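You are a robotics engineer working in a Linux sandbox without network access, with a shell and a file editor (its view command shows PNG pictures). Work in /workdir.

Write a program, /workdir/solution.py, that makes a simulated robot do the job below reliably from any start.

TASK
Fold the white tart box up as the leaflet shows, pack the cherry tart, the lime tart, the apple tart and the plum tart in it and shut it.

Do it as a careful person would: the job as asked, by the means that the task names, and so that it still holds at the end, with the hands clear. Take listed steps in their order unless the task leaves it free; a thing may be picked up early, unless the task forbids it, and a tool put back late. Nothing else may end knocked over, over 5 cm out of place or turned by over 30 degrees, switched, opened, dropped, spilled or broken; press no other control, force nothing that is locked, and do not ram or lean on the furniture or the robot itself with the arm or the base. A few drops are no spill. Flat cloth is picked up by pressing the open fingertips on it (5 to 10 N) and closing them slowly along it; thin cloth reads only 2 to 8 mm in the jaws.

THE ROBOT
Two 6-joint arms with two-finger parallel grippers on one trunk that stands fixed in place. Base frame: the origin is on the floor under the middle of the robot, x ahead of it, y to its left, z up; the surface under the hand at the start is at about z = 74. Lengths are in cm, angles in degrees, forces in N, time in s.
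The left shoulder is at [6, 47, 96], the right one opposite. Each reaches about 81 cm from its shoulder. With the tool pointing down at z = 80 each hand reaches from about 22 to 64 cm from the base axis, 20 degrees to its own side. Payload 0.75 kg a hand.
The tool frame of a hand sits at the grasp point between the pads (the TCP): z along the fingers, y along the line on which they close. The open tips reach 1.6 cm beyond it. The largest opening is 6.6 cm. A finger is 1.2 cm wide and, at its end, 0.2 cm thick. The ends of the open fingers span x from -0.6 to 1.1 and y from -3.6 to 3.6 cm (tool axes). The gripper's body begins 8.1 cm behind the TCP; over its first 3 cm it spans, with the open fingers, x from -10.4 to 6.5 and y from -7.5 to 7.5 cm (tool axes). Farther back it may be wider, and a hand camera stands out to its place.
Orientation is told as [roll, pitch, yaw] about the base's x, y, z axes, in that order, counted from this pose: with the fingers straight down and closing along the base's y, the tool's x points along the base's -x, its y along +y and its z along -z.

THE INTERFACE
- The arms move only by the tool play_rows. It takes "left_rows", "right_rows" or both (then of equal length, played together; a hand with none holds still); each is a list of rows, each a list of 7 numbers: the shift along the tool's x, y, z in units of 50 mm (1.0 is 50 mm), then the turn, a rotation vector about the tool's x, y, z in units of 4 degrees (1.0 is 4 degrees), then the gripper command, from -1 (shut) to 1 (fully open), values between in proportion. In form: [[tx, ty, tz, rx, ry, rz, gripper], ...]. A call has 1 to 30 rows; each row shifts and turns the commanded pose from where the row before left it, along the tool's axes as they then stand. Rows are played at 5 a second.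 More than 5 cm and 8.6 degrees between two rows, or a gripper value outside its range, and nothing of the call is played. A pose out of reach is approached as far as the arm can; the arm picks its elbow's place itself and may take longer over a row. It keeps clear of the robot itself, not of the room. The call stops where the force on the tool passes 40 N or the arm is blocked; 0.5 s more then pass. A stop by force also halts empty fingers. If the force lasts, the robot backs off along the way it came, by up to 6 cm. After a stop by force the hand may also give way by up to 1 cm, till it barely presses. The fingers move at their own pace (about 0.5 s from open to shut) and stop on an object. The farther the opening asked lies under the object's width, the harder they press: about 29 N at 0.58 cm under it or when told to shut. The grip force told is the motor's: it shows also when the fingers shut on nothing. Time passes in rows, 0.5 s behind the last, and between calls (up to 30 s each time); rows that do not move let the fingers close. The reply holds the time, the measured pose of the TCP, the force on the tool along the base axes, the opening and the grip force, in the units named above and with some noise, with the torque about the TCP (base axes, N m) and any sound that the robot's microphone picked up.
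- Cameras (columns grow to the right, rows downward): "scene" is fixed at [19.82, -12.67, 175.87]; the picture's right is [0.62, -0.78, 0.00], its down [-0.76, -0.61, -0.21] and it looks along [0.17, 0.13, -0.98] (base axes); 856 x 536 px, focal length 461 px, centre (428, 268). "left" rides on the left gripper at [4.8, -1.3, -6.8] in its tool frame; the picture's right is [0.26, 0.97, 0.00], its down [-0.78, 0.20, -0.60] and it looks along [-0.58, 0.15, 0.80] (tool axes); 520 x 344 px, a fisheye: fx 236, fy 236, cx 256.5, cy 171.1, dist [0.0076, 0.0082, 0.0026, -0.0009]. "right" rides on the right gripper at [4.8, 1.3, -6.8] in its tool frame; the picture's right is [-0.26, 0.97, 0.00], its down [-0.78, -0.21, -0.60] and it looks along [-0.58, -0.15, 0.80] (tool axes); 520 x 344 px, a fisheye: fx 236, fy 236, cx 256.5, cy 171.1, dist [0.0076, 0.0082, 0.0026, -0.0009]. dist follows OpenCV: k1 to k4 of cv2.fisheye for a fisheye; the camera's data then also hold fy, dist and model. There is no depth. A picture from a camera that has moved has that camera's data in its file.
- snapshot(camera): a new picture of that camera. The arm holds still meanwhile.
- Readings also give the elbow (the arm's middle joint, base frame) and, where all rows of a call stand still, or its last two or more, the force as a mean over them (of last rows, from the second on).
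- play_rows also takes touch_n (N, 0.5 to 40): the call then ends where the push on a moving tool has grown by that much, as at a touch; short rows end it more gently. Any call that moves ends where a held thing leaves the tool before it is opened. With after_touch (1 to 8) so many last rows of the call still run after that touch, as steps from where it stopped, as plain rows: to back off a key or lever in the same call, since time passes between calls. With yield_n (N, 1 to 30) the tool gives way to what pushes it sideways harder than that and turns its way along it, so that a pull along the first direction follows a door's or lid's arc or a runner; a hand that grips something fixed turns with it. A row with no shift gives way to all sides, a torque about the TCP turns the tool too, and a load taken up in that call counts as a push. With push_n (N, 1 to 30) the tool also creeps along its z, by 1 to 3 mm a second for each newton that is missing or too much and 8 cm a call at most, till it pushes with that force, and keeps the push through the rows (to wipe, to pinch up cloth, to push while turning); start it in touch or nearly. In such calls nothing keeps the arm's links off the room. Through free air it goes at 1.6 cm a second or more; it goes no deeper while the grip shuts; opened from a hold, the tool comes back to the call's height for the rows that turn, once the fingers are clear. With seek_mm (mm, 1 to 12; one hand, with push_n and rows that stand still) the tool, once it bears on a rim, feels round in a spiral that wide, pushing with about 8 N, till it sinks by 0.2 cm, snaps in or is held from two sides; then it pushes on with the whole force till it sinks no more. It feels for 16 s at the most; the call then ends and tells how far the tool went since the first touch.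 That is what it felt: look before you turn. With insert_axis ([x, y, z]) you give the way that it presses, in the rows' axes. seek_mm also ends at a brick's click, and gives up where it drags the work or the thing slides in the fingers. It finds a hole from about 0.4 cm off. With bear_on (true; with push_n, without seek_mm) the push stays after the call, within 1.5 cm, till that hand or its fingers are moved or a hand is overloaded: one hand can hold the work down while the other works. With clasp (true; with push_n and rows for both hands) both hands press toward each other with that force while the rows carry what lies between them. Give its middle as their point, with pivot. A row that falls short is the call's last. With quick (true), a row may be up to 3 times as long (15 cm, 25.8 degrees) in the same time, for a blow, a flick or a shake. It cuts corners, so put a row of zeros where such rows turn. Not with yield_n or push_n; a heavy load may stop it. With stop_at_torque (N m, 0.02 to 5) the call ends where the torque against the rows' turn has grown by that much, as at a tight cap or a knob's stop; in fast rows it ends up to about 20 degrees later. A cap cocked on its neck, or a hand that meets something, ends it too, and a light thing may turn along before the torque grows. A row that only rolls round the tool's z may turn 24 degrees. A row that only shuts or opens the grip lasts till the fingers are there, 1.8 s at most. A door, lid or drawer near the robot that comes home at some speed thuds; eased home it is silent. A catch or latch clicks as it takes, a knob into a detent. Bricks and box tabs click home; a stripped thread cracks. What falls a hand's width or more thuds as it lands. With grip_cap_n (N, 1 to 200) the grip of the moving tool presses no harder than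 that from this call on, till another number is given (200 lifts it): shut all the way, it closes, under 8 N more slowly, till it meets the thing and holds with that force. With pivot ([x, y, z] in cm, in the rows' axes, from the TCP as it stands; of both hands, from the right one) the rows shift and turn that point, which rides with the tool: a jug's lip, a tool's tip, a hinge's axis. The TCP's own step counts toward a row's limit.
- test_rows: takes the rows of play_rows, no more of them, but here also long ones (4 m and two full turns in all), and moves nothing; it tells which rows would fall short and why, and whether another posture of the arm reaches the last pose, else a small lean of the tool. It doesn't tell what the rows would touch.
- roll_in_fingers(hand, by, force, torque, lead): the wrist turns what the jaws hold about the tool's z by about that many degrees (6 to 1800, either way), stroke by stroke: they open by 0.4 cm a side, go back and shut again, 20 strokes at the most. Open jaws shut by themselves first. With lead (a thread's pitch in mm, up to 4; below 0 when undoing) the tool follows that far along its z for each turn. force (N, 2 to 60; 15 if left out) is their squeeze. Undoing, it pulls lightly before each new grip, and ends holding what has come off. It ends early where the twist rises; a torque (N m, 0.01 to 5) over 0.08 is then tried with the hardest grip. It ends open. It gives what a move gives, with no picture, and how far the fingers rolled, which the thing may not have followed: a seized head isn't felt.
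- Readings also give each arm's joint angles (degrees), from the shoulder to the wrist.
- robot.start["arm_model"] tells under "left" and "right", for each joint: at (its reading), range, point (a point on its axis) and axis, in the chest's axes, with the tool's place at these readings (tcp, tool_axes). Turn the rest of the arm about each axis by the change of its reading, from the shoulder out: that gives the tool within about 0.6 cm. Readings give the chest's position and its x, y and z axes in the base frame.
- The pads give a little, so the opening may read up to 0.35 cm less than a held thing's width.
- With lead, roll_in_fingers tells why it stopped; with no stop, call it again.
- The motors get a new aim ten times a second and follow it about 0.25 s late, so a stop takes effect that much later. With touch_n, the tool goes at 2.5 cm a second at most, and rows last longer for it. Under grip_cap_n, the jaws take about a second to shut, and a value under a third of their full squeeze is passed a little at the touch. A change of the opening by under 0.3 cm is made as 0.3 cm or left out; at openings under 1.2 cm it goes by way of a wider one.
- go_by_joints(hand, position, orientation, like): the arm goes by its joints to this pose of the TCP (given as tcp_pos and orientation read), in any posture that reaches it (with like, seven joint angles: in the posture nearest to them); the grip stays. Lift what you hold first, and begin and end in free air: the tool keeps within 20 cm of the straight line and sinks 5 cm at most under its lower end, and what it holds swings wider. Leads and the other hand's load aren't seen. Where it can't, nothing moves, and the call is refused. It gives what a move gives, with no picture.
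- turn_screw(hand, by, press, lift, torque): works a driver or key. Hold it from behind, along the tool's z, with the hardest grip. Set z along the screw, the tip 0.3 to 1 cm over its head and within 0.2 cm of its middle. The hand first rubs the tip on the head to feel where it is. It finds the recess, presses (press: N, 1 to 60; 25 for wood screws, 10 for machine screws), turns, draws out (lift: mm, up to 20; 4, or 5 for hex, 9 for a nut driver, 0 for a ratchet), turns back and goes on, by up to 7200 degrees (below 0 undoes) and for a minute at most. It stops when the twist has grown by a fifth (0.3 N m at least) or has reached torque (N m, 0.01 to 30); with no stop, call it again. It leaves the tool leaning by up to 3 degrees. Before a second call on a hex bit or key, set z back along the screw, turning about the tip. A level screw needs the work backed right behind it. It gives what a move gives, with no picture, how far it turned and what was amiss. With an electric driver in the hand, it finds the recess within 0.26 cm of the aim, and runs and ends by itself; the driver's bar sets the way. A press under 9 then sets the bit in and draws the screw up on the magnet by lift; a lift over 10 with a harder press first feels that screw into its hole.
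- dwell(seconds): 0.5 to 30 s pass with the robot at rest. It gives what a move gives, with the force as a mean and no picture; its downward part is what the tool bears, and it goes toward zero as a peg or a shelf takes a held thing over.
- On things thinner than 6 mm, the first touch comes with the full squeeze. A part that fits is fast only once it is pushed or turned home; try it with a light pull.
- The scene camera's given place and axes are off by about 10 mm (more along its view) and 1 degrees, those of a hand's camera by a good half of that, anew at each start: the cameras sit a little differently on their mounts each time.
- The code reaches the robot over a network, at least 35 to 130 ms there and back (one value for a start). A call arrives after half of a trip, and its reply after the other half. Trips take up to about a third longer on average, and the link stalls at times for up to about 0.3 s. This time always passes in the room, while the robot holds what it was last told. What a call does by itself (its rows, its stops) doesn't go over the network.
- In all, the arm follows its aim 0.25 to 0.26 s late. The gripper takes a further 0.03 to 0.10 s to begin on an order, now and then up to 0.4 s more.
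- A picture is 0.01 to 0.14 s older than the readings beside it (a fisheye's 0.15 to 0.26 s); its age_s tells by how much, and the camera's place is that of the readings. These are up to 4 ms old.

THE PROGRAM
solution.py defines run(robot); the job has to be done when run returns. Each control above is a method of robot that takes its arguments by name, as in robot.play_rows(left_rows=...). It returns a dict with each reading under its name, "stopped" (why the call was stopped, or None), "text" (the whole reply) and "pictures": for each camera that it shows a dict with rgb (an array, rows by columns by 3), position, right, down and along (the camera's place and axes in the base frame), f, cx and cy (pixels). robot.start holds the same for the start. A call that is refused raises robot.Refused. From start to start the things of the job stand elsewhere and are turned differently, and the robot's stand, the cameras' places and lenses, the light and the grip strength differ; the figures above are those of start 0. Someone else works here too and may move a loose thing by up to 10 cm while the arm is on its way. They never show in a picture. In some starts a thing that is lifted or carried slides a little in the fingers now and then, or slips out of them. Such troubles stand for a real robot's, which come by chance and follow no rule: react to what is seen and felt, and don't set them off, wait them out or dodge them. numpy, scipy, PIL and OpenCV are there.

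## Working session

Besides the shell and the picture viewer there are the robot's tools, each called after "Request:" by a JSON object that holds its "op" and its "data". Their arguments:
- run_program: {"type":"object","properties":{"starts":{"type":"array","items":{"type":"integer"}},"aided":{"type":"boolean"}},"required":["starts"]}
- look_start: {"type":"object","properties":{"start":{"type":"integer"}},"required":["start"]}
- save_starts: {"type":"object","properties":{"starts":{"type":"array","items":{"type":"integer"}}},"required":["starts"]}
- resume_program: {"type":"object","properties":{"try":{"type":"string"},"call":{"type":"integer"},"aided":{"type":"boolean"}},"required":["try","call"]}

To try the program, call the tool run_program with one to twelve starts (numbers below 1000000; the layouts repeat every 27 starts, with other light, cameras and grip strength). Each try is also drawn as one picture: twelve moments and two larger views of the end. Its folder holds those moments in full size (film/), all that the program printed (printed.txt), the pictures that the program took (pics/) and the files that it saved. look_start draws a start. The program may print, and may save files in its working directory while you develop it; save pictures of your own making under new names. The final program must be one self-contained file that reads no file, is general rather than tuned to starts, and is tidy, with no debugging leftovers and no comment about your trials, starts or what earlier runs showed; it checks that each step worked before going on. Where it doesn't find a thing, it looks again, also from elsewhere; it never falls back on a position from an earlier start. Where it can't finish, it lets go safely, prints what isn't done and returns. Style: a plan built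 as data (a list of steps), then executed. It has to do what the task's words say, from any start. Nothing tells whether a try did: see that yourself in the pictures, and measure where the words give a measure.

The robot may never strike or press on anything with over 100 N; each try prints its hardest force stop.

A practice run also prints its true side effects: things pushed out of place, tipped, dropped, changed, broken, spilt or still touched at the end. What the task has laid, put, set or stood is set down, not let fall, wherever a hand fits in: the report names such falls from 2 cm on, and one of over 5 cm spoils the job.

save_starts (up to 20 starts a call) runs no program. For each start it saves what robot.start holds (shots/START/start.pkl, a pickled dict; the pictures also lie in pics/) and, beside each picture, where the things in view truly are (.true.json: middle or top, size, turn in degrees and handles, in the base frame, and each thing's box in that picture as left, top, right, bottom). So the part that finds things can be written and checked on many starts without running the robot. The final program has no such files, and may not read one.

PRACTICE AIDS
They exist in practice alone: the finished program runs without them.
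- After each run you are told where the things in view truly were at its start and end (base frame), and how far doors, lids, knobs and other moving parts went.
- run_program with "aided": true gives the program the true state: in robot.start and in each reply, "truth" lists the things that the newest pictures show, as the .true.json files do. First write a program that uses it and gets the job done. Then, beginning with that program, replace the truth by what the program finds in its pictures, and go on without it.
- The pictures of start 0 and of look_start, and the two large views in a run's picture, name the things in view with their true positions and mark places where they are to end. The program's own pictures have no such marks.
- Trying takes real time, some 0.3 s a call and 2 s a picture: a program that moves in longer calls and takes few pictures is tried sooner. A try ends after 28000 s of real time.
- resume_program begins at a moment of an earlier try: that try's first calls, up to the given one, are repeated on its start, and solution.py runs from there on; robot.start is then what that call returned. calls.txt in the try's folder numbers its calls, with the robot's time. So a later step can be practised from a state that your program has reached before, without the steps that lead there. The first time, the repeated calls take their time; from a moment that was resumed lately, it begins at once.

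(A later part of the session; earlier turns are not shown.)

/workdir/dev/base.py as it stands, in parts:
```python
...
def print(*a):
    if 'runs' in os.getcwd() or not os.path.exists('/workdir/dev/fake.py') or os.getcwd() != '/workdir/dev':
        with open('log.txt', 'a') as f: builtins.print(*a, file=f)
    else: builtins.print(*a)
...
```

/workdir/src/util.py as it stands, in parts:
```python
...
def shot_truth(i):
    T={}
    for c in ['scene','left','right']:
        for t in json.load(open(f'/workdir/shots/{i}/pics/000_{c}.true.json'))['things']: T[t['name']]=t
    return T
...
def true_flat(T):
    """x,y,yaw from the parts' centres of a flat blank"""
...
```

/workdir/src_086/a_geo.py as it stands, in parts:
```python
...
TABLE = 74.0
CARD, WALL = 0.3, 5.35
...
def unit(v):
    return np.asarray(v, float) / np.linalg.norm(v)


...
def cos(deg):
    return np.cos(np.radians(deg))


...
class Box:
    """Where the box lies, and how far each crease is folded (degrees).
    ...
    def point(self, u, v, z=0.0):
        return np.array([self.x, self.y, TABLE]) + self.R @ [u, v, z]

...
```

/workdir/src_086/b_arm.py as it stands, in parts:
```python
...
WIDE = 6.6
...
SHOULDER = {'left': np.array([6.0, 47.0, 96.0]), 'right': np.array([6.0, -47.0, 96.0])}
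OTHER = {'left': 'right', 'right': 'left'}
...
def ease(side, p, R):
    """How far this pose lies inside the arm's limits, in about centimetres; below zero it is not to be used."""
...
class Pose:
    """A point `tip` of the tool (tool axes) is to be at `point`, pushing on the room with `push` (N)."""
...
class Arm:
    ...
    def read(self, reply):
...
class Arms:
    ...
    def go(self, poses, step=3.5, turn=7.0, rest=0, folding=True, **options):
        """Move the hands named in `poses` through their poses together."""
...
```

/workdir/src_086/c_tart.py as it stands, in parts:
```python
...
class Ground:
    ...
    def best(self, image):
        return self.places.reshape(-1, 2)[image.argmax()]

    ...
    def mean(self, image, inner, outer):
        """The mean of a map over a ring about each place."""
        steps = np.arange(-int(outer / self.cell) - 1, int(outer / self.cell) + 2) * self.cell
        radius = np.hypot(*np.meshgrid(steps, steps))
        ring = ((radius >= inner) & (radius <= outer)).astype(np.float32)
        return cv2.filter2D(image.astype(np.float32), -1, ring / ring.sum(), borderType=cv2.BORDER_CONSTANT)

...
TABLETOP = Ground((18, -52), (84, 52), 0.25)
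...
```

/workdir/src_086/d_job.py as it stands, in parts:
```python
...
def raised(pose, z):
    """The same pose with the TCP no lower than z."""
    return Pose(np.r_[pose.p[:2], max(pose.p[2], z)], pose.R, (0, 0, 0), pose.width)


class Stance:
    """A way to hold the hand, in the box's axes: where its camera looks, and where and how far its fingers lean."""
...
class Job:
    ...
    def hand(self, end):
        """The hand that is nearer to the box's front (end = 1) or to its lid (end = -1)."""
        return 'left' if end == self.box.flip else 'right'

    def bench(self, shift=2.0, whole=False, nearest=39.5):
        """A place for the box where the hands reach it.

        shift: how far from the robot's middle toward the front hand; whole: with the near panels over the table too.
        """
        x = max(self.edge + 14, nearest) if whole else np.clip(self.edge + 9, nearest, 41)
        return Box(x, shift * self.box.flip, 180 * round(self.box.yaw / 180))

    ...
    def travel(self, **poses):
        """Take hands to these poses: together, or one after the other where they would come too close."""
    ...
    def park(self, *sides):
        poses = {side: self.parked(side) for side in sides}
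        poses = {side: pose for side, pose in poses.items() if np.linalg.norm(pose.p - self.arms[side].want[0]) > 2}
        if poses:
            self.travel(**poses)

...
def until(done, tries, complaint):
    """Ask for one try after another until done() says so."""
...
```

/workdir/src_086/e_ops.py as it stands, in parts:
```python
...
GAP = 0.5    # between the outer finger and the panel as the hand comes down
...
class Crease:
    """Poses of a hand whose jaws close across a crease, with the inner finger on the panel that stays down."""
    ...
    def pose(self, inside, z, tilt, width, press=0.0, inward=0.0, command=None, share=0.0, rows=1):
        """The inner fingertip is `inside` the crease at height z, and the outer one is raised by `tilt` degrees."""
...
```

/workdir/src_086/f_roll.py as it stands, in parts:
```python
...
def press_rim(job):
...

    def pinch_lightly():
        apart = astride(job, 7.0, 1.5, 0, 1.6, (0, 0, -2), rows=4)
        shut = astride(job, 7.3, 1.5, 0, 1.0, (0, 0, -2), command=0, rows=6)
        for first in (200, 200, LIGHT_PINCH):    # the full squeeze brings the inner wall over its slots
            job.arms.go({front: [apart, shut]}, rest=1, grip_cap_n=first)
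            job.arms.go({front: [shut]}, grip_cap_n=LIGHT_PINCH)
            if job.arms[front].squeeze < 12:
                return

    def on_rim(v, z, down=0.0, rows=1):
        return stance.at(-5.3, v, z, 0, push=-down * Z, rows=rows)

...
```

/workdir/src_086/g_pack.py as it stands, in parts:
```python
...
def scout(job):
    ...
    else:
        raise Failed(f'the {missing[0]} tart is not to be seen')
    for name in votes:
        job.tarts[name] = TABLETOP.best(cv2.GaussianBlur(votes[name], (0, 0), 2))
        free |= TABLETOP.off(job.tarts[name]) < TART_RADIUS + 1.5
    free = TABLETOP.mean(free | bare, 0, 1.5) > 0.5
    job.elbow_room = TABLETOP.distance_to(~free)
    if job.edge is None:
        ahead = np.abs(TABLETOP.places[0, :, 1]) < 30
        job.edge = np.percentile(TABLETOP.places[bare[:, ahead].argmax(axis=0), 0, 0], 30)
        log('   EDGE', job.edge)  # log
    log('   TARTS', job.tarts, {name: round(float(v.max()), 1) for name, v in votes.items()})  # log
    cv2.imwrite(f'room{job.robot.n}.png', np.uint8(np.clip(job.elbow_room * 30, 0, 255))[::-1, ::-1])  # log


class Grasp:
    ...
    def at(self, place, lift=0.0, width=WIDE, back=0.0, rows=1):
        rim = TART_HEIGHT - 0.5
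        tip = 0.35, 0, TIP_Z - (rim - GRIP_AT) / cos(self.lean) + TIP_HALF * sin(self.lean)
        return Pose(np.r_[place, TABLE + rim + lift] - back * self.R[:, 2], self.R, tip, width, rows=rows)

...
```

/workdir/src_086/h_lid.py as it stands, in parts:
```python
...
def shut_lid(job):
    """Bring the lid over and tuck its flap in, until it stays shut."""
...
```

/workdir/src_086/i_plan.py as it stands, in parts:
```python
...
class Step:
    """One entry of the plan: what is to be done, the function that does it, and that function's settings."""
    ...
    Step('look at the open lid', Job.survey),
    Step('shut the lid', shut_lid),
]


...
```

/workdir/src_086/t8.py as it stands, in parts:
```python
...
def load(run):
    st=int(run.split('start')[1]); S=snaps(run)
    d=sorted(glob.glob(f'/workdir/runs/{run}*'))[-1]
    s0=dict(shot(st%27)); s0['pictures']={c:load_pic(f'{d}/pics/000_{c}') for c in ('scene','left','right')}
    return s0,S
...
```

```bash
cd /workdir/src; cat > t54.py <<'E'
from t51 import *
D=pickle.load(open('/tmp/bare.pkl','rb'))
X=TABLETOP.places[:,0,0]; ahead=np.abs(TABLETOP.places[0,:,1])<32
for name,d in D.items():
    bare=np.any([b for f,b in d['B'] if f],axis=0)
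    free=TABLETOP.mean(bare|d['under'],0,1.5)>0.5
    cover=free[:,ahead].mean(axis=1)
    rise=cover[6:]-cover[:-6]
    k=rise.argmax(); second=np.where(abs(np.arange(len(rise))-k)>8,rise,0)
    print(int(name.split('start')[-1])%27,X[k+3],round(rise[k],2),X[second.argmax()+3],round(second.max(),2),end=' | ')
E
python t54.py
```

```text
0 26.75 0.77 29.0 0.15 | 1 31.25 0.86 29.0 0.11 | 2 30.75 0.71 26.75 0.15 | 3 22.0 0.55 29.25 0.23 | 3 21.75 0.55 29.25 0.22 | 4 25.5 0.39 18.75 0.22 | 5 31.0 0.94 37.25 0.06 | 5 31.0 0.95 37.0 0.06 | 6 31.0 1.0 65.0 0.05 | 7 30.75 0.93 27.75 0.14 | 8 25.5 0.61 29.0 0.27 | 9 27.0 0.43 22.0 0.16 | 9 28.25 0.34 26.0 0.32 | 10 25.5 0.51 29.75 0.16 | 10 25.75 0.6 29.25 0.15 | 11 30.75 1.0 68.5 0.07 | 11 30.75 1.0 42.0 0.06 | 12 26.0 0.64 23.75 0.09 | 13 25.75 0.29 28.5 0.2 | 13 26.25 0.45 24.0 0.19 | 14 30.75 1.0 50.25 0.05 | 15 30.75 1.0 40.5 0.01 | 15 30.75 1.0 40.5 0.01 | 16 30.75 1.0 44.0 0.06 | 17 30.0 0.53 24.5 0.22 | 18 26.5 0.82 29.0 0.08 | 18 26.5 0.67 28.75 0.13 | 19 21.75 0.55 28.25 0.19 | 20 35.75 0.93 30.25 0.31 | 20 36.0 1.0 30.25 0.11 | 21 30.5 0.64 25.25 0.16 | 22 30.25 0.99 38.25 0.04 | 22 30.0 1.0 38.25 0.04 | 23 30.25 1.0 72.0 0.02 | 25 26.5 0.62 28.75 0.21 | 25 25.5 0.62 29.5 0.16 | 
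```

```bash
cd /workdir/runs; grep -n "^33[3-6]\|^35[4-6]" 086_start1112/calls.txt | cut -c1-300; sed -n 418,437p 086_start1112/log.txt | cut -c1-200; cat ../src/b_arm.py | sed -n '/^class Arm:/,$p'
```

```text
333:333 486.5 s play_rows
334:334 488.7 s play_rows
335:335 488.8 s snapshot
336:336 490.5 s play_rows
354:354 523.3 s play_rows
355:355 523.4 s snapshot
356:356 525.1 s play_rows
   [317] right TRUTH ([41.3, 1.1, 74.1], -2.0, 0) {'inner': 24.1, 'side-': 81.1, 'front ear+': 94.7, 'front ear-': 92.2, 'back ear+': 92.5, 'back ear-': 93.3}
   SEE [41.29  1.66 -1.18] {'front': 1.4, 'rim': -3.8, 'inner': 25.7, 'side+': 85.0, 'front ear+': 94.8, 'back ear+': 92.5, 'side-': 81.3, 'front ear-': 92.7, 'back ear-': 90.7} 0.69
[318] t=460 l want [-14.89  29.04  21.6 ] off [ 0.26 -0.16  0.27] r [-0.1 -0.2  0.1] F [ 4. -3.  0.] T [-0.09 -0.03 -0.05] w 6.59 gf 0.0
[319] t=464 r want [-0.  -5.5  2. ] off [-0.    0.09  0.05] r [ 0.1 -0.4 -0. ] F [0. 1. 2.] T [-0.04  0.09 -0.01] w 1.01 gf 0.1
[320] t=465 r want [-0.  -5.5  0.3] off [-0.11 -0.11  0.11] r [-0.3 -0.5  0.8] F [-6. -6. 21.] T [-0.09  0.14 -0.05] w 0.93 gf 0.0
[321] t=468 l want [ 3.4 22.   6. ] off [ 0.33  0.   -0.01] r [-0.  -0.1  0. ] F [-4.  1.  2.] T [ 0.02  0.07 -0.03] w 0.0 gf 6.3
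[322] t=474 l want [3.4  6.64 8.72] off [-0.01 -0.48 -0.3 ] r [-0.1  0.6  0.2] F [-0.  2. -4.] T [-0.03 -0.02  0.02] w 5.02 gf 0.1
   [323] right TRUTH ([42.2, 0.7, 74.1], -6.0, 0) {'front': 87.5, 'rim': 3.7, 'inner': 29.5, 'side+': 84.8, 'side-': 81.0, 'front ear+': 94.7, 'front ear-': 92.2, 'back ear+': 92.4, 'back ear-': 93.2}
[324] t=476 l want [3.4 4.1 5.4] off [ 0.07 -0.01 -0.26] r [0.1 0.3 0.1] F [-6.  5.  6.] T [-0.12 -0.02 -0.05] w 5.22 gf 0.0
   [325] right TRUTH ([42.2, 0.7, 74.1], -6.0, 0) {'front': 90.8, 'rim': 14.3, 'inner': 90.6, 'side+': 84.7, 'side-': 81.0, 'front ear+': 94.9, 'front ear-': 92.6, 'back ear+': 92.4, 'back ear-': 93.2
[326] t=479 l want [3.4 5.2 2.5] off [ 0.37 -1.01  1.24] r [-1.3 -1.  -0.3] F [-5.  2. 13.] T [-0.19  0.08 -0.06] w 3.23 gf 3.5
   [327] right TRUTH ([42.3, 0.7, 74.1], -6.0, 0) {'front': 90.1, 'rim': 17.3, 'inner': 110.4, 'side+': 84.8, 'side-': 83.0, 'front ear+': 91.8, 'front ear-': 90.4, 'back ear+': 92.4, 'back ear-': 93.
[328] t=481 l want [3.4  7.3  1.61] off [ 0.38 -1.29  1.84] r [-1.8 -1.6 -1.1] F [ 4. -6. 15.] T [ 0.09  0.02 -0.1 ] w 1.88 gf 24.6
   [329] right TRUTH ([42.3, 0.7, 74.1], -6.0, 0) {'front': 89.6, 'rim': 32.7, 'inner': 117.6, 'side+': 85.8, 'side-': 85.6, 'front ear+': 89.5, 'front ear-': 89.5, 'back ear+': 92.4, 'back ear-': 93.
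[330] t=483 l want [3.4  6.02 2.63] off [ 0.22 -0.86  1.11] r [-1.1 -0.7 -0.4] F [-4.  4. -0.] T [-0.15 -0.07 -0.02] w 2.51 gf 1.9
[331] t=485 l want [3.4  7.3  1.71] off [ 0.34 -0.91  1.82] r [-1.3 -1.4 -1.1] F [ 1. -4. 18.] T [ 0.08  0.25 -0.16] w 1.12 gf 21.4
   [332] right TRUTH ([42.3, 0.7, 74.1], -6.0, 0) {'front': 90.5, 'rim': 44.1, 'inner': 124.0, 'side+': 87.0, 'side-': 87.0, 'front ear+': 89.9, 'front ear-': 89.9, 'back ear+': 92.4, 'back ear-': 93.
[333] t=486 l want [3.4  6.78 2.72] off [-0.02 -0.84  0.45] r [-0.7 -0.2 -0.6] F [-5.  1. -0.] T [-0.18 -0.02 -0.06] w 1.75 gf 2.4
[334] t=489 l want [3.4 7.3 1.3] off [ 0.08 -0.65  1.56] r [-0.6 -0.6 -0.9] F [-7.  4. 23.] T [ 0.24  0.27 -0.22] w 0.8 gf 30.8
   [335] right TRUTH ([42.3, 0.8, 74.1], -5.0, 0) {'front': 90.6, 'rim': 57.6, 'inner': 121.6, 'side+': 87.6, 'side-': 87.6, 'front ear+': 90.0, 'front ear-': 90.0, 'back ear+': 92.4, 'back ear-': 93.
class Arm:
    """One arm: turns poses in the room into rows, allowing for its soft joints and for what its readings miss."""

    def __init__(self, side, reply):
        self.side = side
        self.width = WIDE
        self.slack = np.zeros(6)
        self.errors = np.zeros(15)    # joint zeros, shoulder's shift, camera's shift and turn on its mount
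        self.spread = np.diag(np.r_[1.0, 0.6, 0.6, 3.5, 1.5, 0.6, [0.45] * 3, [0.6] * 3, [0.6] * 3] ** 2)
        self.gains = np.ones(3, np.float32)    # of its camera's red, green and blue
        self.read(reply)
        self.restart()

    def read(self, reply):
        self.p = np.array(reply[self.side + '_tcp_pos'], float)
        self.R = Rotation.from_euler('xyz', reply[self.side + '_orientation'], degrees=True).as_matrix() @ TOOL_DOWN
        self.opening = reply[self.side + '_width']
        self.squeeze = reply[self.side + '_finger_force']
        self.force = np.array(reply[self.side + '_wrist_force'], float)
        self.torque = np.array(reply[self.side + '_torque'], float)
        self.joints = reply[self.side + '_joint angles']

    def true_pose(self, p=None, R=None, errors=None):
        """Where the tool really is when it is read to be at this pose (the present one if none is given)."""
        errors = self.errors if errors is None else errors
        q = joints_for(self.side, *((self.p, self.R) if p is None else (p, R)))
        p, R, _ = chain(self.side, q + errors[:6])
        return p + errors[6:9], R

    def here(self, width=None):
        """The pose that the tool was last sent to."""
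        return Pose(*self.want, (0, 0, 0), width)

    def miss(self, pose):
        """The way from where the tool's tip is to where this pose has it."""
        p, R = self.true_pose()
        return pose.p - p + (pose.R - R) @ pose.tip

    def camera_pose(self, camera, p, R, errors):
        """Where a camera that was read at `camera`, with the tool at (p, R), really was."""
        at, axes = self.true_pose(p, R, errors)
        return (at + axes @ (R.T @ (camera[0] - p) + errors[9:12]),
                axes @ expm(np.radians(errors[12:])) @ R.T @ camera[1])

    def halt(self):
        """After a stop the robot holds the arm where it is, by a command that can only be guessed."""
        q = joints_for(self.side, self.p, self.R)
        self.aim, self.adrift = chain(self.side, q - sag(self.side, q))[:2], True

    def restart(self):
        """Go on from where the arm is read to be."""
        self.halt()
        self.want = self.told = self.true_pose()
        self.tip, self.push, self.trim = np.zeros((3, 3))

    def route(self, poses, step, turn):
        """One (place, axes, opening, tip, push) for each row on the way through these poses."""
        (p0, R0), push0, width, way = self.want, self.push, self.width, []
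        for pose in poses:
            width = width if pose.width is None else pose.width
            a, b = p0 + R0 @ pose.tip, pose.p + pose.R @ pose.tip
            if pose.swing:
                q0, q1 = joints_for(self.side, p0, R0), joints_for(self.side, pose.p, pose.R)
                marks = [chain(self.side, q0 + (q1 - q0) * t)[:2] for t in np.linspace(0, 1, 7)]
                marks = [(p + R @ pose.tip, R) for p, R in marks]
                for (point, _), z in zip(marks, np.linspace(a[2], b[2], 7)):
                    point[2] = max(point[2], z)
                marks[0], marks[-1] = (a, R0), (b, pose.R)
            else:
                marks = [(a, R0), (b, pose.R)]
            legs = [(a, b - a, Ra, logm(Ra.T @ Rb)) for (a, Ra), (b, Rb) in zip(marks, marks[1:])]
            needs = np.cumsum([0] + [max(np.linalg.norm(d) / step, np.degrees(np.linalg.norm(r)) / turn, 1e-6)
                                     for _, d, _, r in legs])
            count = max(pose.rows, int(np.ceil(needs[-1])))
            for share in np.arange(1, count + 1) / count:
                at = np.interp(share * needs[-1], needs, np.arange(len(needs)))
                k = min(int(at), len(legs) - 1)
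                start, shift, R, turned = legs[k]
                R = R @ expm(turned * (at - k))
                way.append((start + shift * (at - k) - R @ pose.tip, R, width, pose.tip,
                            push0 + (pose.push - push0) * share))
            p0, R0, push0 = pose.p, pose.R, pose.push
        return way

    def row(self, p, R, width, tip, push):
        """The row that takes the tool to this pose."""
        q, before = (joints_for(self.side, at - self.errors[6:9], axes) for at, axes in ((p + self.trim, R), self.told))
        self.slack = np.clip(self.slack + (q - before) / 0.12, -1, 1)
        self.want, self.told, self.width, self.tip, self.push = (p, R), (p + self.trim, R), width, tip, push
        give = GIVE * (np.r_[push, np.cross(R @ tip, push)] @ chain(self.side, q)[2])
        p, R, _ = chain(self.side, q - self.errors[:6] + give - sag(self.side, q) + STICTION * self.slack)
        at, axes = self.aim
        shift, turn = axes.T @ (p - at), np.degrees(logm(axes.T @ R))
        over = max(1, np.linalg.norm(shift) / 4.95, np.linalg.norm(turn) / 8.5)
        shift, turn = shift / over, turn / over
        self.aim = at + axes @ shift, axes @ expm(np.radians(turn))
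        return [float(v) for v in (*shift / 5, *turn / 4, np.clip(2 * width / WIDE - 1, -1, 1))]


class Arms:
    """Both arms of the robot."""

    def __init__(self, robot):
        self.robot = robot
        self.arm = {side: Arm(side, robot.start) for side in SHOULDER}
        self.clicks = 0

    def __getitem__(self, side):
        return self.arm[side]

    def go(self, poses, step=3.5, turn=7.0, rest=0, folding=True, **options):
        """Move the hands named in `poses` through their poses together."""
        ways = {side: self[side].route(way, step, turn) for side, way in poses.items()}
        first, count = 0, max(len(way) for way in ways.values()) + rest
        while first < count:
            span = range(first, min(first + 30, count))
            rows = {side + '_rows': [self[side].row(*way[min(i, len(way) - 1)]) for i in span]
                    for side, way in ways.items()}
            reply = self.robot.play_rows(**rows, **options)
            for arm in self.arm.values():
                arm.read(reply)
            self.clicks += sum(line.count('click') for line in reply['text'].splitlines() if line.startswith('heard'))
            stopped = reply['stopped'] or ('a pose is out of reach' if 'out of reach' in reply['text'] else '')
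            if folding and 'left the tool' in stopped:    # card that gives way in the jaws feels like a lost load
                first += int(re.search(r'row (\d+)', stopped)[1])
                for side, arm in self.arm.items():
                    arm.halt()
                    if arm.push.any():    # a stop also takes the push off a hand that holds the box down
                        ways.setdefault(side, [(*arm.want, arm.width, arm.tip, arm.push)])
            elif stopped:
                for arm in self.arm.values():
                    arm.restart()
                raise Stopped(stopped)
            else:
                first = span.stop

    def settle(self, side, pose, within=0.15, **options):
        """Go to a pose, and trim the hand's commands from here on by what the readings show it to miss."""
        arm = self[side]
        for _ in range(3):
            self.go({side: [pose]}, rest=1, **options)
            miss = arm.miss(pose)
            if np.linalg.norm(miss) < within:
                return
            arm.trim = np.clip(arm.trim + 0.7 * miss, -1, 1)

    def anchor(self, side):
        """Tell an arm in free air its pose outright, so that the rows after it start from a known command."""
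        arm = self[side]
        p, R = arm.aim
        orientation = Rotation.from_matrix(R @ TOOL_DOWN).as_euler('xyz', degrees=True)
        with suppress(self.robot.Refused):
            arm.read(self.robot.go_by_joints(hand=side, position=p.tolist(), orientation=orientation.tolist(),
                                             like=arm.joints))
            arm.adrift = False
```

```bash
cd /workdir/src; sed -n '/^class Box/,/def trace/p' a_geo.py | head -70; sed -n '/^def ease/,/^def /p' b_arm.py; cat fake.py | sed -n 30,70p; cat x3.py; sed -n '/^def distance_from_box\|^def room_from/,$p' g_pack.py | head -5; sed -n 218,275p g_pack.py
```

```text
class Box:
    """Where the box lies, and how far each crease is folded (degrees).

    The blank is the same on both sides, so u is always counted away from the robot.
    """

    def __init__(self, x, y, yaw, fold=None):
        self.x, self.y, self.yaw = x, y, yaw
        self.fold = {name: 0.0 for name in CREASES} | (fold or {})

    def but(self, fold):
        return Box(self.x, self.y, self.yaw, self.fold | fold)

    def toward(self, goal, share):
        """The box on its way to where another lies."""
        return Box(self.x + share * (goal.x - self.x), self.y + share * (goal.y - self.y),
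                   self.yaw + share * (goal.yaw - self.yaw), self.fold)

    def near(self, goal, slack):
        return np.hypot(self.x - goal.x, self.y - goal.y) < slack and abs(self.yaw - goal.yaw) < 3 * slack

    @property
    def flip(self):
        """1 where the front wall is toward the robot's left, -1 where it is toward its right."""
        return 1 if cos(self.yaw) > 0 else -1

    @property
    def R(self):
        return rot(Z, self.yaw) * [self.flip, 1, 1]

    def bearing(self, angle):
        """The heading in the room of a way that is turned by this angle from u toward v."""
        return self.yaw + (angle if self.flip > 0 else 180 - angle)

    def point(self, u, v, z=0.0):
        return np.array([self.x, self.y, TABLE]) + self.R @ [u, v, z]

    def local(self, point):
        """(u, v, z) of a point in the room."""
        return (point - self.point(0, 0)) @ self.R

    @cached_property
    def frames(self):
        """For each panel, the turn and the shift that take it from the flat blank into the room."""
        frames = {'floor': (self.R, self.point(0, 0))}
        for name in CREASES:
            parent, crease, way, _ = PANELS[name]
            R, t = frames[parent]
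            pivot = np.array([*crease, CARD / 2])
            turn = rot(np.cross([*way, 0], Z), self.fold[name])
            frames[name] = (R @ turn, t + R @ (pivot - turn @ pivot))
        return frames

    def trace(self, origin, rays, names=PANELS):
def ease(side, p, R):
    """How far this pose lies inside the arm's limits, in about centimetres; below zero it is not to be used."""
    q = joints_for(side, p, R)
    reach = np.linalg.norm(p - HAND * R[:, 2] - SHOULDER[side])
    middles, radii = hand_spheres(p, R, WIDE)
    off_body = (np.maximum(middles[:, 0] - 17.5, middles[:, 2] - 84) - radii).min()
    return min(59.6 - reach, (80 - q[1]) / 3, (123 - q[4]) / 3, (q[4] - 12) / 3, (170 - abs(q[5])) / 3,
               (168 - abs(q[3])) / 3, off_body)


class Failed(Exception):
    """A step did not do what it should."""


class Stopped(Failed):
    """A step was cut short by something that another try may get round."""


class Pose:
    """A point `tip` of the tool (tool axes) is to be at `point`, pushing on the room with `push` (N)."""

    def __init__(self, point, R, tip=(0, 0, 1.6), width=None, push=(0, 0, 0), rows=1, swing=False):
        self.R, self.tip, self.push = R, np.array(tip, float), np.array(push, float)
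        self.p = np.array(point, float) - R @ self.tip
        self.width, self.rows, self.swing = width, rows, swing


class Arm:
    """One arm: turns poses in the room into rows, allowing for its soft joints and for what its readings miss."""

    def __init__(self, side, reply):
        self.side = side
        self.width = WIDE
        self.slack = np.zeros(6)
        self.errors = np.zeros(15)    # joint zeros, shoulder's shift, camera's shift and turn on its mount
        self.spread = np.diag(np.r_[1.0, 0.6, 0.6, 3.5, 1.5, 0.6, [0.45] * 3, [0.6] * 3, [0.6] * 3] ** 2)
        self.gains = np.ones(3, np.float32)    # of its camera's red, green and blue
        self.read(reply)
        self.restart()

    def read(self, reply):
        self.p = np.array(reply[self.side + '_tcp_pos'], float)
        self.R = Rotation.from_euler('xyz', reply[self.side + '_orientation'], degrees=True).as_matrix() @ TOOL_DOWN
        self.opening = reply[self.side + '_width']
        self.squeeze = reply[self.side + '_finger_force']
        self.force = np.array(reply[self.side + '_wrist_force'], float)
        self.torque = np.array(reply[self.side + '_torque'], float)
        self.joints = reply[self.side + '_joint angles']

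    def true_pose(self, p=None, R=None, errors=None):
        """Where the tool really is when it is read to be at this pose (the present one if none is given)."""
        errors = self.errors if errors is None else errors
        q = joints_for(self.side, *((self.p, self.R) if p is None else (p, R)))
        p, R, _ = chain(self.side, q + errors[:6])
        return p + errors[6:9], R

    def here(self, width=None):
        """The pose that the tool was last sent to."""
        return Pose(*self.want, (0, 0, 0), width)

    def miss(self, pose):
        """The way from where the tool's tip is to where this pose has it."""
        p, R = self.true_pose()
        return pose.p - p + (pose.R - R) @ pose.tip

    def camera_pose(self, camera, p, R, errors):
        """Where a camera that was read at `camera`, with the tool at (p, R), really was."""
        at, axes = self.true_pose(p, R, errors)
        return (at + axes @ (R.T @ (camera[0] - p) + errors[9:12]),
                axes @ expm(np.radians(errors[12:])) @ R.T @ camera[1])

    def halt(self):
        """After a stop the robot holds the arm where it is, by a command that can only be guessed."""
        q = joints_for(self.side, self.p, self.R)
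        self.aim, self.adrift = chain(self.side, q - sag(self.side, q))[:2], True

    def restart(self):
        """Go on from where the arm is read to be."""
        self.halt()
        self.want = self.told = self.true_pose()
        self.tip, self.push, self.trim = np.zeros((3, 3))

    def route(self, poses, step, turn):
        """One (place, axes, opening, tip, push) for each row on the way through these poses."""
        (p0, R0), push0, width, way = self.want, self.push, self.width, []
        for pose in poses:
            width = width if pose.width is None else pose.width
            a, b = p0 + R0 @ pose.tip, pose.p + pose.R @ pose.tip
            if pose.swing:
                q0, q1 = joints_for(self.side, p0, R0), joints_for(self.side, pose.p, pose.R)
                marks = [chain(self.side, q0 + (q1 - q0) * t)[:2] for t in np.linspace(0, 1, 7)]
                marks = [(p + R @ pose.tip, R) for p, R in marks]
                for (point, _), z in zip(marks, np.linspace(a[2], b[2], 7)):
                    point[2] = max(point[2], z)
                marks[0], marks[-1] = (a, R0), (b, pose.R)
            else:
                marks = [(a, R0), (b, pose.R)]
            legs = [(a, b - a, Ra, logm(Ra.T @ Rb)) for (a, Ra), (b, Rb) in zip(marks, marks[1:])]
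            needs = np.cumsum([0] + [max(np.linalg.norm(d) / step, np.degrees(np.linalg.norm(r)) / turn, 1e-6)
                                     for _, d, _, r in legs])
            count = max(pose.rows, int(np.ceil(needs[-1])))
            for share in np.arange(1, count + 1) / count:
                at = np.interp(share * needs[-1], needs, np.arange(len(needs)))
                k = min(int(at), len(legs) - 1)
                start, shift, R, turned = legs[k]
                R = R @ expm(turned * (at - k))
                way.append((start + shift * (at - k) - R @ pose.tip, R, width, pose.tip,
                            push0 + (pose.push - push0) * share))
            p0, R0, push0 = pose.p, pose.R, pose.push
        return way

    def row(self, p, R, width, tip, push):
        """The row that takes the tool to this pose."""
        q, before = (joints_for(self.side, at - self.errors[6:9], axes) for at, axes in ((p + self.trim, R), self.told))
        self.slack = np.clip(self.slack + (q - before) / 0.12, -1, 1)
        self.want, self.told, self.width, self.tip, self.push = (p, R), (p + self.trim, R), width, tip, push
        give = GIVE * (np.r_[push, np.cross(R @ tip, push)] @ chain(self.side, q)[2])
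        p, R, _ = chain(self.side, q - self.errors[:6] + give - sag(self.side, q) + STICTION * self.slack)
        at, axes = self.aim
        shift, turn = axes.T @ (p - at), np.degrees(logm(axes.T @ R))
        over = max(1, np.linalg.norm(shift) / 4.95, np.linalg.norm(turn) / 8.5)
        shift, turn = shift / over, turn / over
        self.aim = at + axes @ shift, axes @ expm(np.radians(turn))
        return [float(v) for v in (*shift / 5, *turn / 4, np.clip(2 * width / WIDE - 1, -1, 1))]


class Arms:
    """Both arms of the robot."""

    def __init__(self, robot):
        self.robot = robot
        self.arm = {side: Arm(side, robot.start) for side in SHOULDER}
        self.clicks = 0

    def __getitem__(self, side):
        return self.arm[side]

    def go(self, poses, step=3.5, turn=7.0, rest=0, folding=True, **options):
        """Move the hands named in `poses` through their poses together."""
        ways = {side: self[side].route(way, step, turn) for side, way in poses.items()}
        first, count = 0, max(len(way) for way in ways.values()) + rest
        while first < count:
            span = range(first, min(first + 30, count))
            rows = {side + '_rows': [self[side].row(*way[min(i, len(way) - 1)]) for i in span]
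                    for side, way in ways.items()}
            reply = self.robot.play_rows(**rows, **options)
            for arm in self.arm.values():
                arm.read(reply)
            self.clicks += sum(line.count('click') for line in reply['text'].splitlines() if line.startswith('heard'))
            stopped = reply['stopped'] or ('a pose is out of reach' if 'out of reach' in reply['text'] else '')
            if folding and 'left the tool' in stopped:    # card that gives way in the jaws feels like a lost load
                first += int(re.search(r'row (\d+)', stopped)[1])
                for side, arm in self.arm.items():
                    arm.halt()
                    if arm.push.any():    # a stop also takes the push off a hand that holds the box down
                        ways.setdefault(side, [(*arm.want, arm.width, arm.tip, arm.push)])
            elif stopped:
                for arm in self.arm.values():
                    arm.restart()
                raise Stopped(stopped)
            else:
                first = span.stop

    def settle(self, side, pose, within=0.15, **options):
        """Go to a pose, and trim the hand's commands from here on by what the readings show it to miss."""
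        arm = self[side]
        for _ in range(3):
            self.go({side: [pose]}, rest=1, **options)
            miss = arm.miss(pose)
            if np.linalg.norm(miss) < within:
                return
            arm.trim = np.clip(arm.trim + 0.7 * miss, -1, 1)

    def anchor(self, side):
        """Tell an arm in free air its pose outright, so that the rows after it start from a known command."""
        arm = self[side]
        p, R = arm.aim
        orientation = Rotation.from_matrix(R @ TOOL_DOWN).as_euler('xyz', degrees=True)
        with suppress(self.robot.Refused):
            arm.read(self.robot.go_by_joints(hand=side, position=p.tolist(), orientation=orientation.tolist(),
                                             like=arm.joints))
            arm.adrift = False
def look(job,cameras,scans=()):
    for folds in scans:
        if 'rim' in folds[0]: job.box=job.box.but(next(FOLD.setdefault('roll',iter([folds[0],dict(front=52,rim=31,inner=71)]+[folds[-1]]*9)))); continue
        if 'lid' in folds[0]: job.box=job.box.but(next(FOLD.setdefault('lid',iter([folds[0],dict(back=25),dict(back=55,lid=25)]+[folds[-1]]*9)))); continue
        for n in folds[0]:
            if 'ear' in n and len(scans)==3 and 'side' in str(scans[0][0]): continue
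            job.box=job.box.but({n:next(FOLD.setdefault(n,iter([0]+([28] if n=='inner' else [28,52] if n=='flap' else [28,53] if 'ear' not in n else [])+[90 if n not in('inner','flap') else 52]*50)))})
    return 1
if not os.environ.get('REAL_LOOK'): S.Job.look=look
_travel=S.Job.travel
G=S.scout.__globals__; G['locate_tart']=lambda view,name,near,least=0: np.array(near); G['locate_on_card']=lambda view,near: np.array(near)
_scout=G['scout']; _like=S.Ground.likeness
S.Ground.likeness=lambda g,looks,name: np.float32(g.off(np.array(shot_truth(N%27)[name+' tart']['centre']))<.5)
S.Job.view=lambda job,c: S.View(shot(N%27)['pictures'][c],S.Stand())
_fit=G['fit']
def fit(box,*a,**k): return S.Box(*true_flat(shot_truth(N%27))),1
S.Job.edge=property(lambda j: min(true_flat(shot_truth(N%27))[0]-17,32), lambda j,v: None); G['fit']=fit; G['search']=lambda box,*a: box
F=Fake(); S.run(F); print('!! sim time',F.cur['clock'])
import hashlib; json.dump(ROWS,open(f'/tmp/rows{N}.json','w')); print('!! rows',len(ROWS),hashlib.md5(json.dumps(ROWS).replace('-0.0','0.0').encode()).hexdigest())
RESUME = None
def run(robot): dev_run(robot, PLAN + [Step('wait', wait)], resume=RESUME)
        raise Stopped(f'the {name} tart is not where it was set down')


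def lane(job):
    """How far each place on the table is from the box, on its way from bench to bench."""
    stops = [job.box] if standing(job.box) else [job.box, job.bench(3.5, whole=True), job.bench(4.2)]
    stops = [start.toward(end, share) for start, end in zip(stops, stops[1:] + [job.bench()])
             for share in np.linspace(0, 1.07, 9)]
    return TABLETOP.distance_to(TABLETOP.under(stops))


def aside(job, name):
    """The move of a tart to a free place out of the box's way and in easy reach."""
    reach = TABLETOP.off(SHOULDER['left' if job.tarts[name][1] > 0 else 'right'])
    room = np.min([job.elbow_room - 4, (job.elbow_room - 4) / 3, lane(job) - KEEP_OFF,
                   (61 - reach) / 2, (reach - 30) / 2, 41 - np.abs(TABLETOP.places[..., 1])]
                  + [TABLETOP.off(place) - 8 for place in other_tarts(job, name)]
                  + [TABLETOP.off(pose.p) / 2 - 2 for pose in job.missed], axis=0)
    goal = TABLETOP.best(np.minimum(room, 1.2) - TABLETOP.off(job.tarts[name]) / 40)
    log('   ASIDE', name, goal, round(float(TABLETOP.at(room.astype(np.float32), goal)[0]), 1))  # log
    return Move(job, name, dict.fromkeys(SIGN, [goal]))


def into_box(job, name, least):
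    """The move of a tart to a free corner of the box; for one that is too far off for that, to a nearer place."""
    free = {}
    for slot in np.array(SLOTS):
        away = [slot - taken for taken in job.packed.values()]
        if all(np.linalg.norm(way) > 3 for way in away):
            clear = slot + sum(unit(way) * max(6.3 - np.linalg.norm(way), 0) for way in away)
            free[tuple(slot)] = job.box.point(*clear)[:2]
    move = Move(job, name, {job.hand(end): [goal for (_, v), goal in free.items() if v * end > 0] or list(free.values())
                            for end in (1, -1)})
    return move if move.merit > least else aside(job, name)


def make_room(job):
    """Set aside the tarts that the blank or the fingers round it would meet."""
    for name in TARTS:
        if TABLETOP.at(lane(job), job.tarts[name])[0] < KEEP_OFF - 0.3:
            carry(job, approach(job, name, aside))


def pack(job, name):
    """Put a tart in the box."""
    for least in (0.22, 0.15, 0.05, -0.1):
        drag_box(job, job.bench(), slack=2)
        carry(job, approach(job, name, into_box, least))
        if in_box(job, job.tarts[name]):
            job.packed[name] = job.box.local(np.r_[job.tarts.pop(name), TABLE])[:2]
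            return
    raise Failed(f'no way was found to set the {name} tart in the box')
```

```bash
cd /workdir/src; python - <<'E'
import re
def sub(f,a,b):
    s=open(f).read(); assert s.count(a)==1,(f,a,s.count(a)); open(f,'w').write(s.replace(a,b))
sub('g_pack.py','''        ahead = np.abs(TABLETOP.places[0, :, 1]) < 30
        job.edge = np.percentile(TABLETOP.places[bare[:, ahead].argmax(axis=0), 0, 0], 30)
''','''        table = free[:, np.abs(TABLETOP.places[0, :, 1]) < 32].mean(axis=1)
        job.edge = TABLETOP.places[np.argmax(table[6:] - table[:-6]) + 4, 0, 0]
''')
sub('d_job.py','''        shift: how far from the robot's middle toward the front hand; whole: with the near panels over the table too.
        """
        x = max(self.edge + 14, nearest) if whole else np.clip(self.edge + 9, nearest, 41)
''','''        shift: how far from the robot's middle toward the front hand; whole: with room on the table for the near panels.
        """
        x = np.clip(self.edge + 14, nearest, 45.7) if whole else np.clip(self.edge + 9, nearest, 41)
''')
sub('d_job.py','''            for _ in range(3):
                here = Pose(*arm.want, (0, 0, 0), min(arm.opening + 1.2, WIDE), rows=2)
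                back = Pose(here.p, here.R, (0, 0, 4), here.width)
''','''            for inward in (0, 2, 4):    # toward the shoulder, should the arm be at full stretch
                here = Pose(*arm.want, (0, 0, 0), min(arm.opening + 1.2, WIDE), rows=2)
                back = Pose(here.p + inward * unit(SHOULDER[side] - here.p), here.R, (0, 0, 4), here.width)
''')
sub('f_roll.py','''    pinch_lightly()
    job.arms.go({side: [raised(job.arms[side].here(), TABLE + 8), stance.at(-5, -5, 9, 0),
                        stance.at(-6.5, 3, 9, 0), on_rim(7.6, 7.5)]}, rest=1)
''','''    job.arms.go({side: [raised(job.arms[side].here(), TABLE + 8)]})
    pinch_lightly()
    job.arms.go({side: [stance.at(-5, -5, 9, 0), stance.at(-6.5, 3, 9, 0), on_rim(7.6, 7.5)]}, rest=1)
''')
s=open('h_lid.py').read()
s+='''

def push_back(job):
    """Where the shut box stands out over the table's edge, push it back onto the table."""
    def overhang():
        return job.edge - job.box.point(-8.3, 0)[0]

    for _ in until(lambda: overhang() < 1.5, 3, 'the box would not slide back from the edge'):
        side, stance, by = job.hand(1), Stance(job.box, 0, 0, 12), overhang() + 1
        job.park(OTHER[side])
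        job.travel(**{side: stance.at(-11.5, 0, 9, WIDE)})
        job.arms.go({side: [stance.at(u, 0, z, WIDE) for u, z in ((-11.5, 2), (by - 9, 2), (by - 12, 2), (by - 12, 9))]},
                    step=1)
        job.box = Box(job.box.x + by, job.box.y, job.box.yaw, job.box.fold)
        shut_lid(job)
'''
open('h_lid.py','w').write(s)
sub('i_plan.py','''    Step('shut the lid', shut_lid),
''','''    Step('shut the lid', shut_lid),
    Step('leave the box safely on the table', push_back),
''')
sub('fake.py',"min(true_flat(shot_truth(N%27))[0]-17,32)","float(os.environ.get('EDGE',0)) or min(true_flat(shot_truth(N%27))[0]-17,32)")
E
cat mk.sh; EDGE=36.25 ./mk.sh x3.py 20 2>&1 | tail -30 | cut -c1-200; EDGE=36.25 ./mk.sh x3.py 15 2>&1 | tail -12 | cut -c1-200
```

```text
#!/bin/bash
# mk.sh EXP START : library + harness + experiment -> solution.py, then a dry run
cd /workdir/src; cat [a-y]_*.py z_dev.py $1 | grep -v '# dev$' > ../solution.py; [ -n "$2" ] && python3 fake.py $2 | grep -e '!!' -e Error; date
!! sim time 983.8000000000014
!! rows 504 3e45b5d8092b819b96154f72b2351242
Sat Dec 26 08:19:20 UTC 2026
!! sim time 1042.6000000000013
!! rows 524 bd5c96ba03d4fcc3ac3b4d41e45c8b10
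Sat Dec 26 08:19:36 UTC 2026
```

```bash
cd /workdir/src; cat > t55.py <<'E'
from t51 import *
for name,station,end,shift,length in (('side-',6,1,3.5,5.15),('wing-',-21,-1,2,4.43)):
  for yaw in (0,180):
    for x in (45.7,47,47.9,49):
        out=[]
        for angle in (0,30,60,78):
          worst=9
          for dy,dyaw in ((0,0),(-1,4),(-1,-4)):
            box=Box(x,0,yaw+dyaw); box.y=(shift+dy)*box.flip
            side='left' if end==box.flip else 'right'
            inside=min(WIDE-GAP-length*cos(angle),length); best={}
            for finger in (1,-1):
              best[finger]=max(min(ease(side,p.p,p.R) for c in [Crease(box,name,station,finger,lean)] for p in (c.pose(inside,CARD,-3,WIDE),c.pose(inside,CARD,tilt,5),c.pose(inside,CARD,tilt,WIDE),c.pose(inside,CARD,tilt,1.5))) for lean in (-18,-9,0,9,18) for tilt in (32,40))
            worst=min(worst,min(best.values()))
          out.append(round(worst,1))
        print(name,yaw,x,out)
E
python t55.py; EDGE=36.25 python fake.py 20 | sed -n '/STEP 20/,$p' | cut -c1-150 | head -20
```

```text
side- 0 45.7 [np.float64(3.7), np.float64(3.2), np.float64(1.9), np.float64(0.6)]
side- 0 47 [np.float64(2.9), np.float64(2.4), np.float64(0.9), np.float64(-0.8)]
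side- 0 47.9 [np.float64(2.3), np.float64(1.8), np.float64(0.0), np.float64(-2.2)]
side- 0 49 [np.float64(1.5), np.float64(0.9), np.float64(-1.4), np.float64(-3.9)]
side- 180 45.7 [np.float64(3.7), np.float64(3.2), np.float64(1.9), np.float64(0.6)]
side- 180 47 [np.float64(2.9), np.float64(2.4), np.float64(0.9), np.float64(-0.8)]
side- 180 47.9 [np.float64(2.3), np.float64(1.8), np.float64(0.0), np.float64(-2.2)]
side- 180 49 [np.float64(1.5), np.float64(0.9), np.float64(-1.4), np.float64(-3.9)]
wing- 0 45.7 [np.float64(5.4), np.float64(5.4), np.float64(4.9), np.float64(4.6)]
wing- 0 47 [np.float64(5.4), np.float64(5.1), np.float64(4.2), np.float64(3.8)]
wing- 0 47.9 [np.float64(5.0), np.float64(4.6), np.float64(3.6), np.float64(3.2)]
wing- 0 49 [np.float64(4.3), np.float64(3.9), np.float64(2.8), np.float64(2.4)]
wing- 180 45.7 [np.float64(5.4), np.float64(5.4), np.float64(4.9), np.float64(4.6)]
wing- 180 47 [np.float64(5.4), np.float64(5.1), np.float64(4.2), np.float64(3.8)]
wing- 180 47.9 [np.float64(5.0), np.float64(4.6), np.float64(3.6), np.float64(3.2)]
wing- 180 49 [np.float64(4.3), np.float64(3.9), np.float64(2.8), np.float64(2.4)]
STEP 20 after call 508 t=970 push_back []
[509] t=971 r want [-14.  -33.8  21.6] off [ 0.12 -0.08  0.63] r [ 0.7 -1.1  0.1] F [-0.  1. -1.] T [-0.01  0.    0.  ] w 6.6 gf 0.1
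[510] t=975 l want [-10.9    0.    10.76] off [ 0.16 -0.69  1.04] r [-1.4 -0.8  0. ] F [ 0. -0.  0.] T [ 0.   -0.02  0.05] w 6.6 gf 0.0
[511] t=980 l want [-7.45  0.    9.  ] off [ 0.27 -0.94  2.17] r [-2.4 -1.3 -0.5] F [ 0. -0.  0.] T [ 0.   -0.02  0.05] w 6.6 gf 0.0
[512] t=984 l want [-2.   16.82 14.85] off [ 0.36 -0.04  1.36] r [-1.  -1.7  0.1] F [ 0. -0.  0.] T [ 0.   -0.02  0.05] w 6.6 gf 0.0
[512] t=984 r want [-10.58 -23.5   20.74] off [0.35 0.56 0.79] r [ 1.1 -1.  -0.1] F [-0.  1. -1.] T [-0.01  0.    0.  ] w 6.6 gf 0.1
STEP 21 after call 512 t=984 wait []
STEP 22 after call 513 t=984
!! sim time 983.8000000000014
!! rows 504 3e45b5d8092b819b96154f72b2351242
```

```bash
cd /workdir/src; ./mk.sh x3.py 15; rm -rf ../src_087; cp -r ../src ../src_087
```

```text
!! sim time 1025.8000000000013
!! rows 519 41f273c605245e5e310deacbc2275dc0
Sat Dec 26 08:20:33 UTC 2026
```

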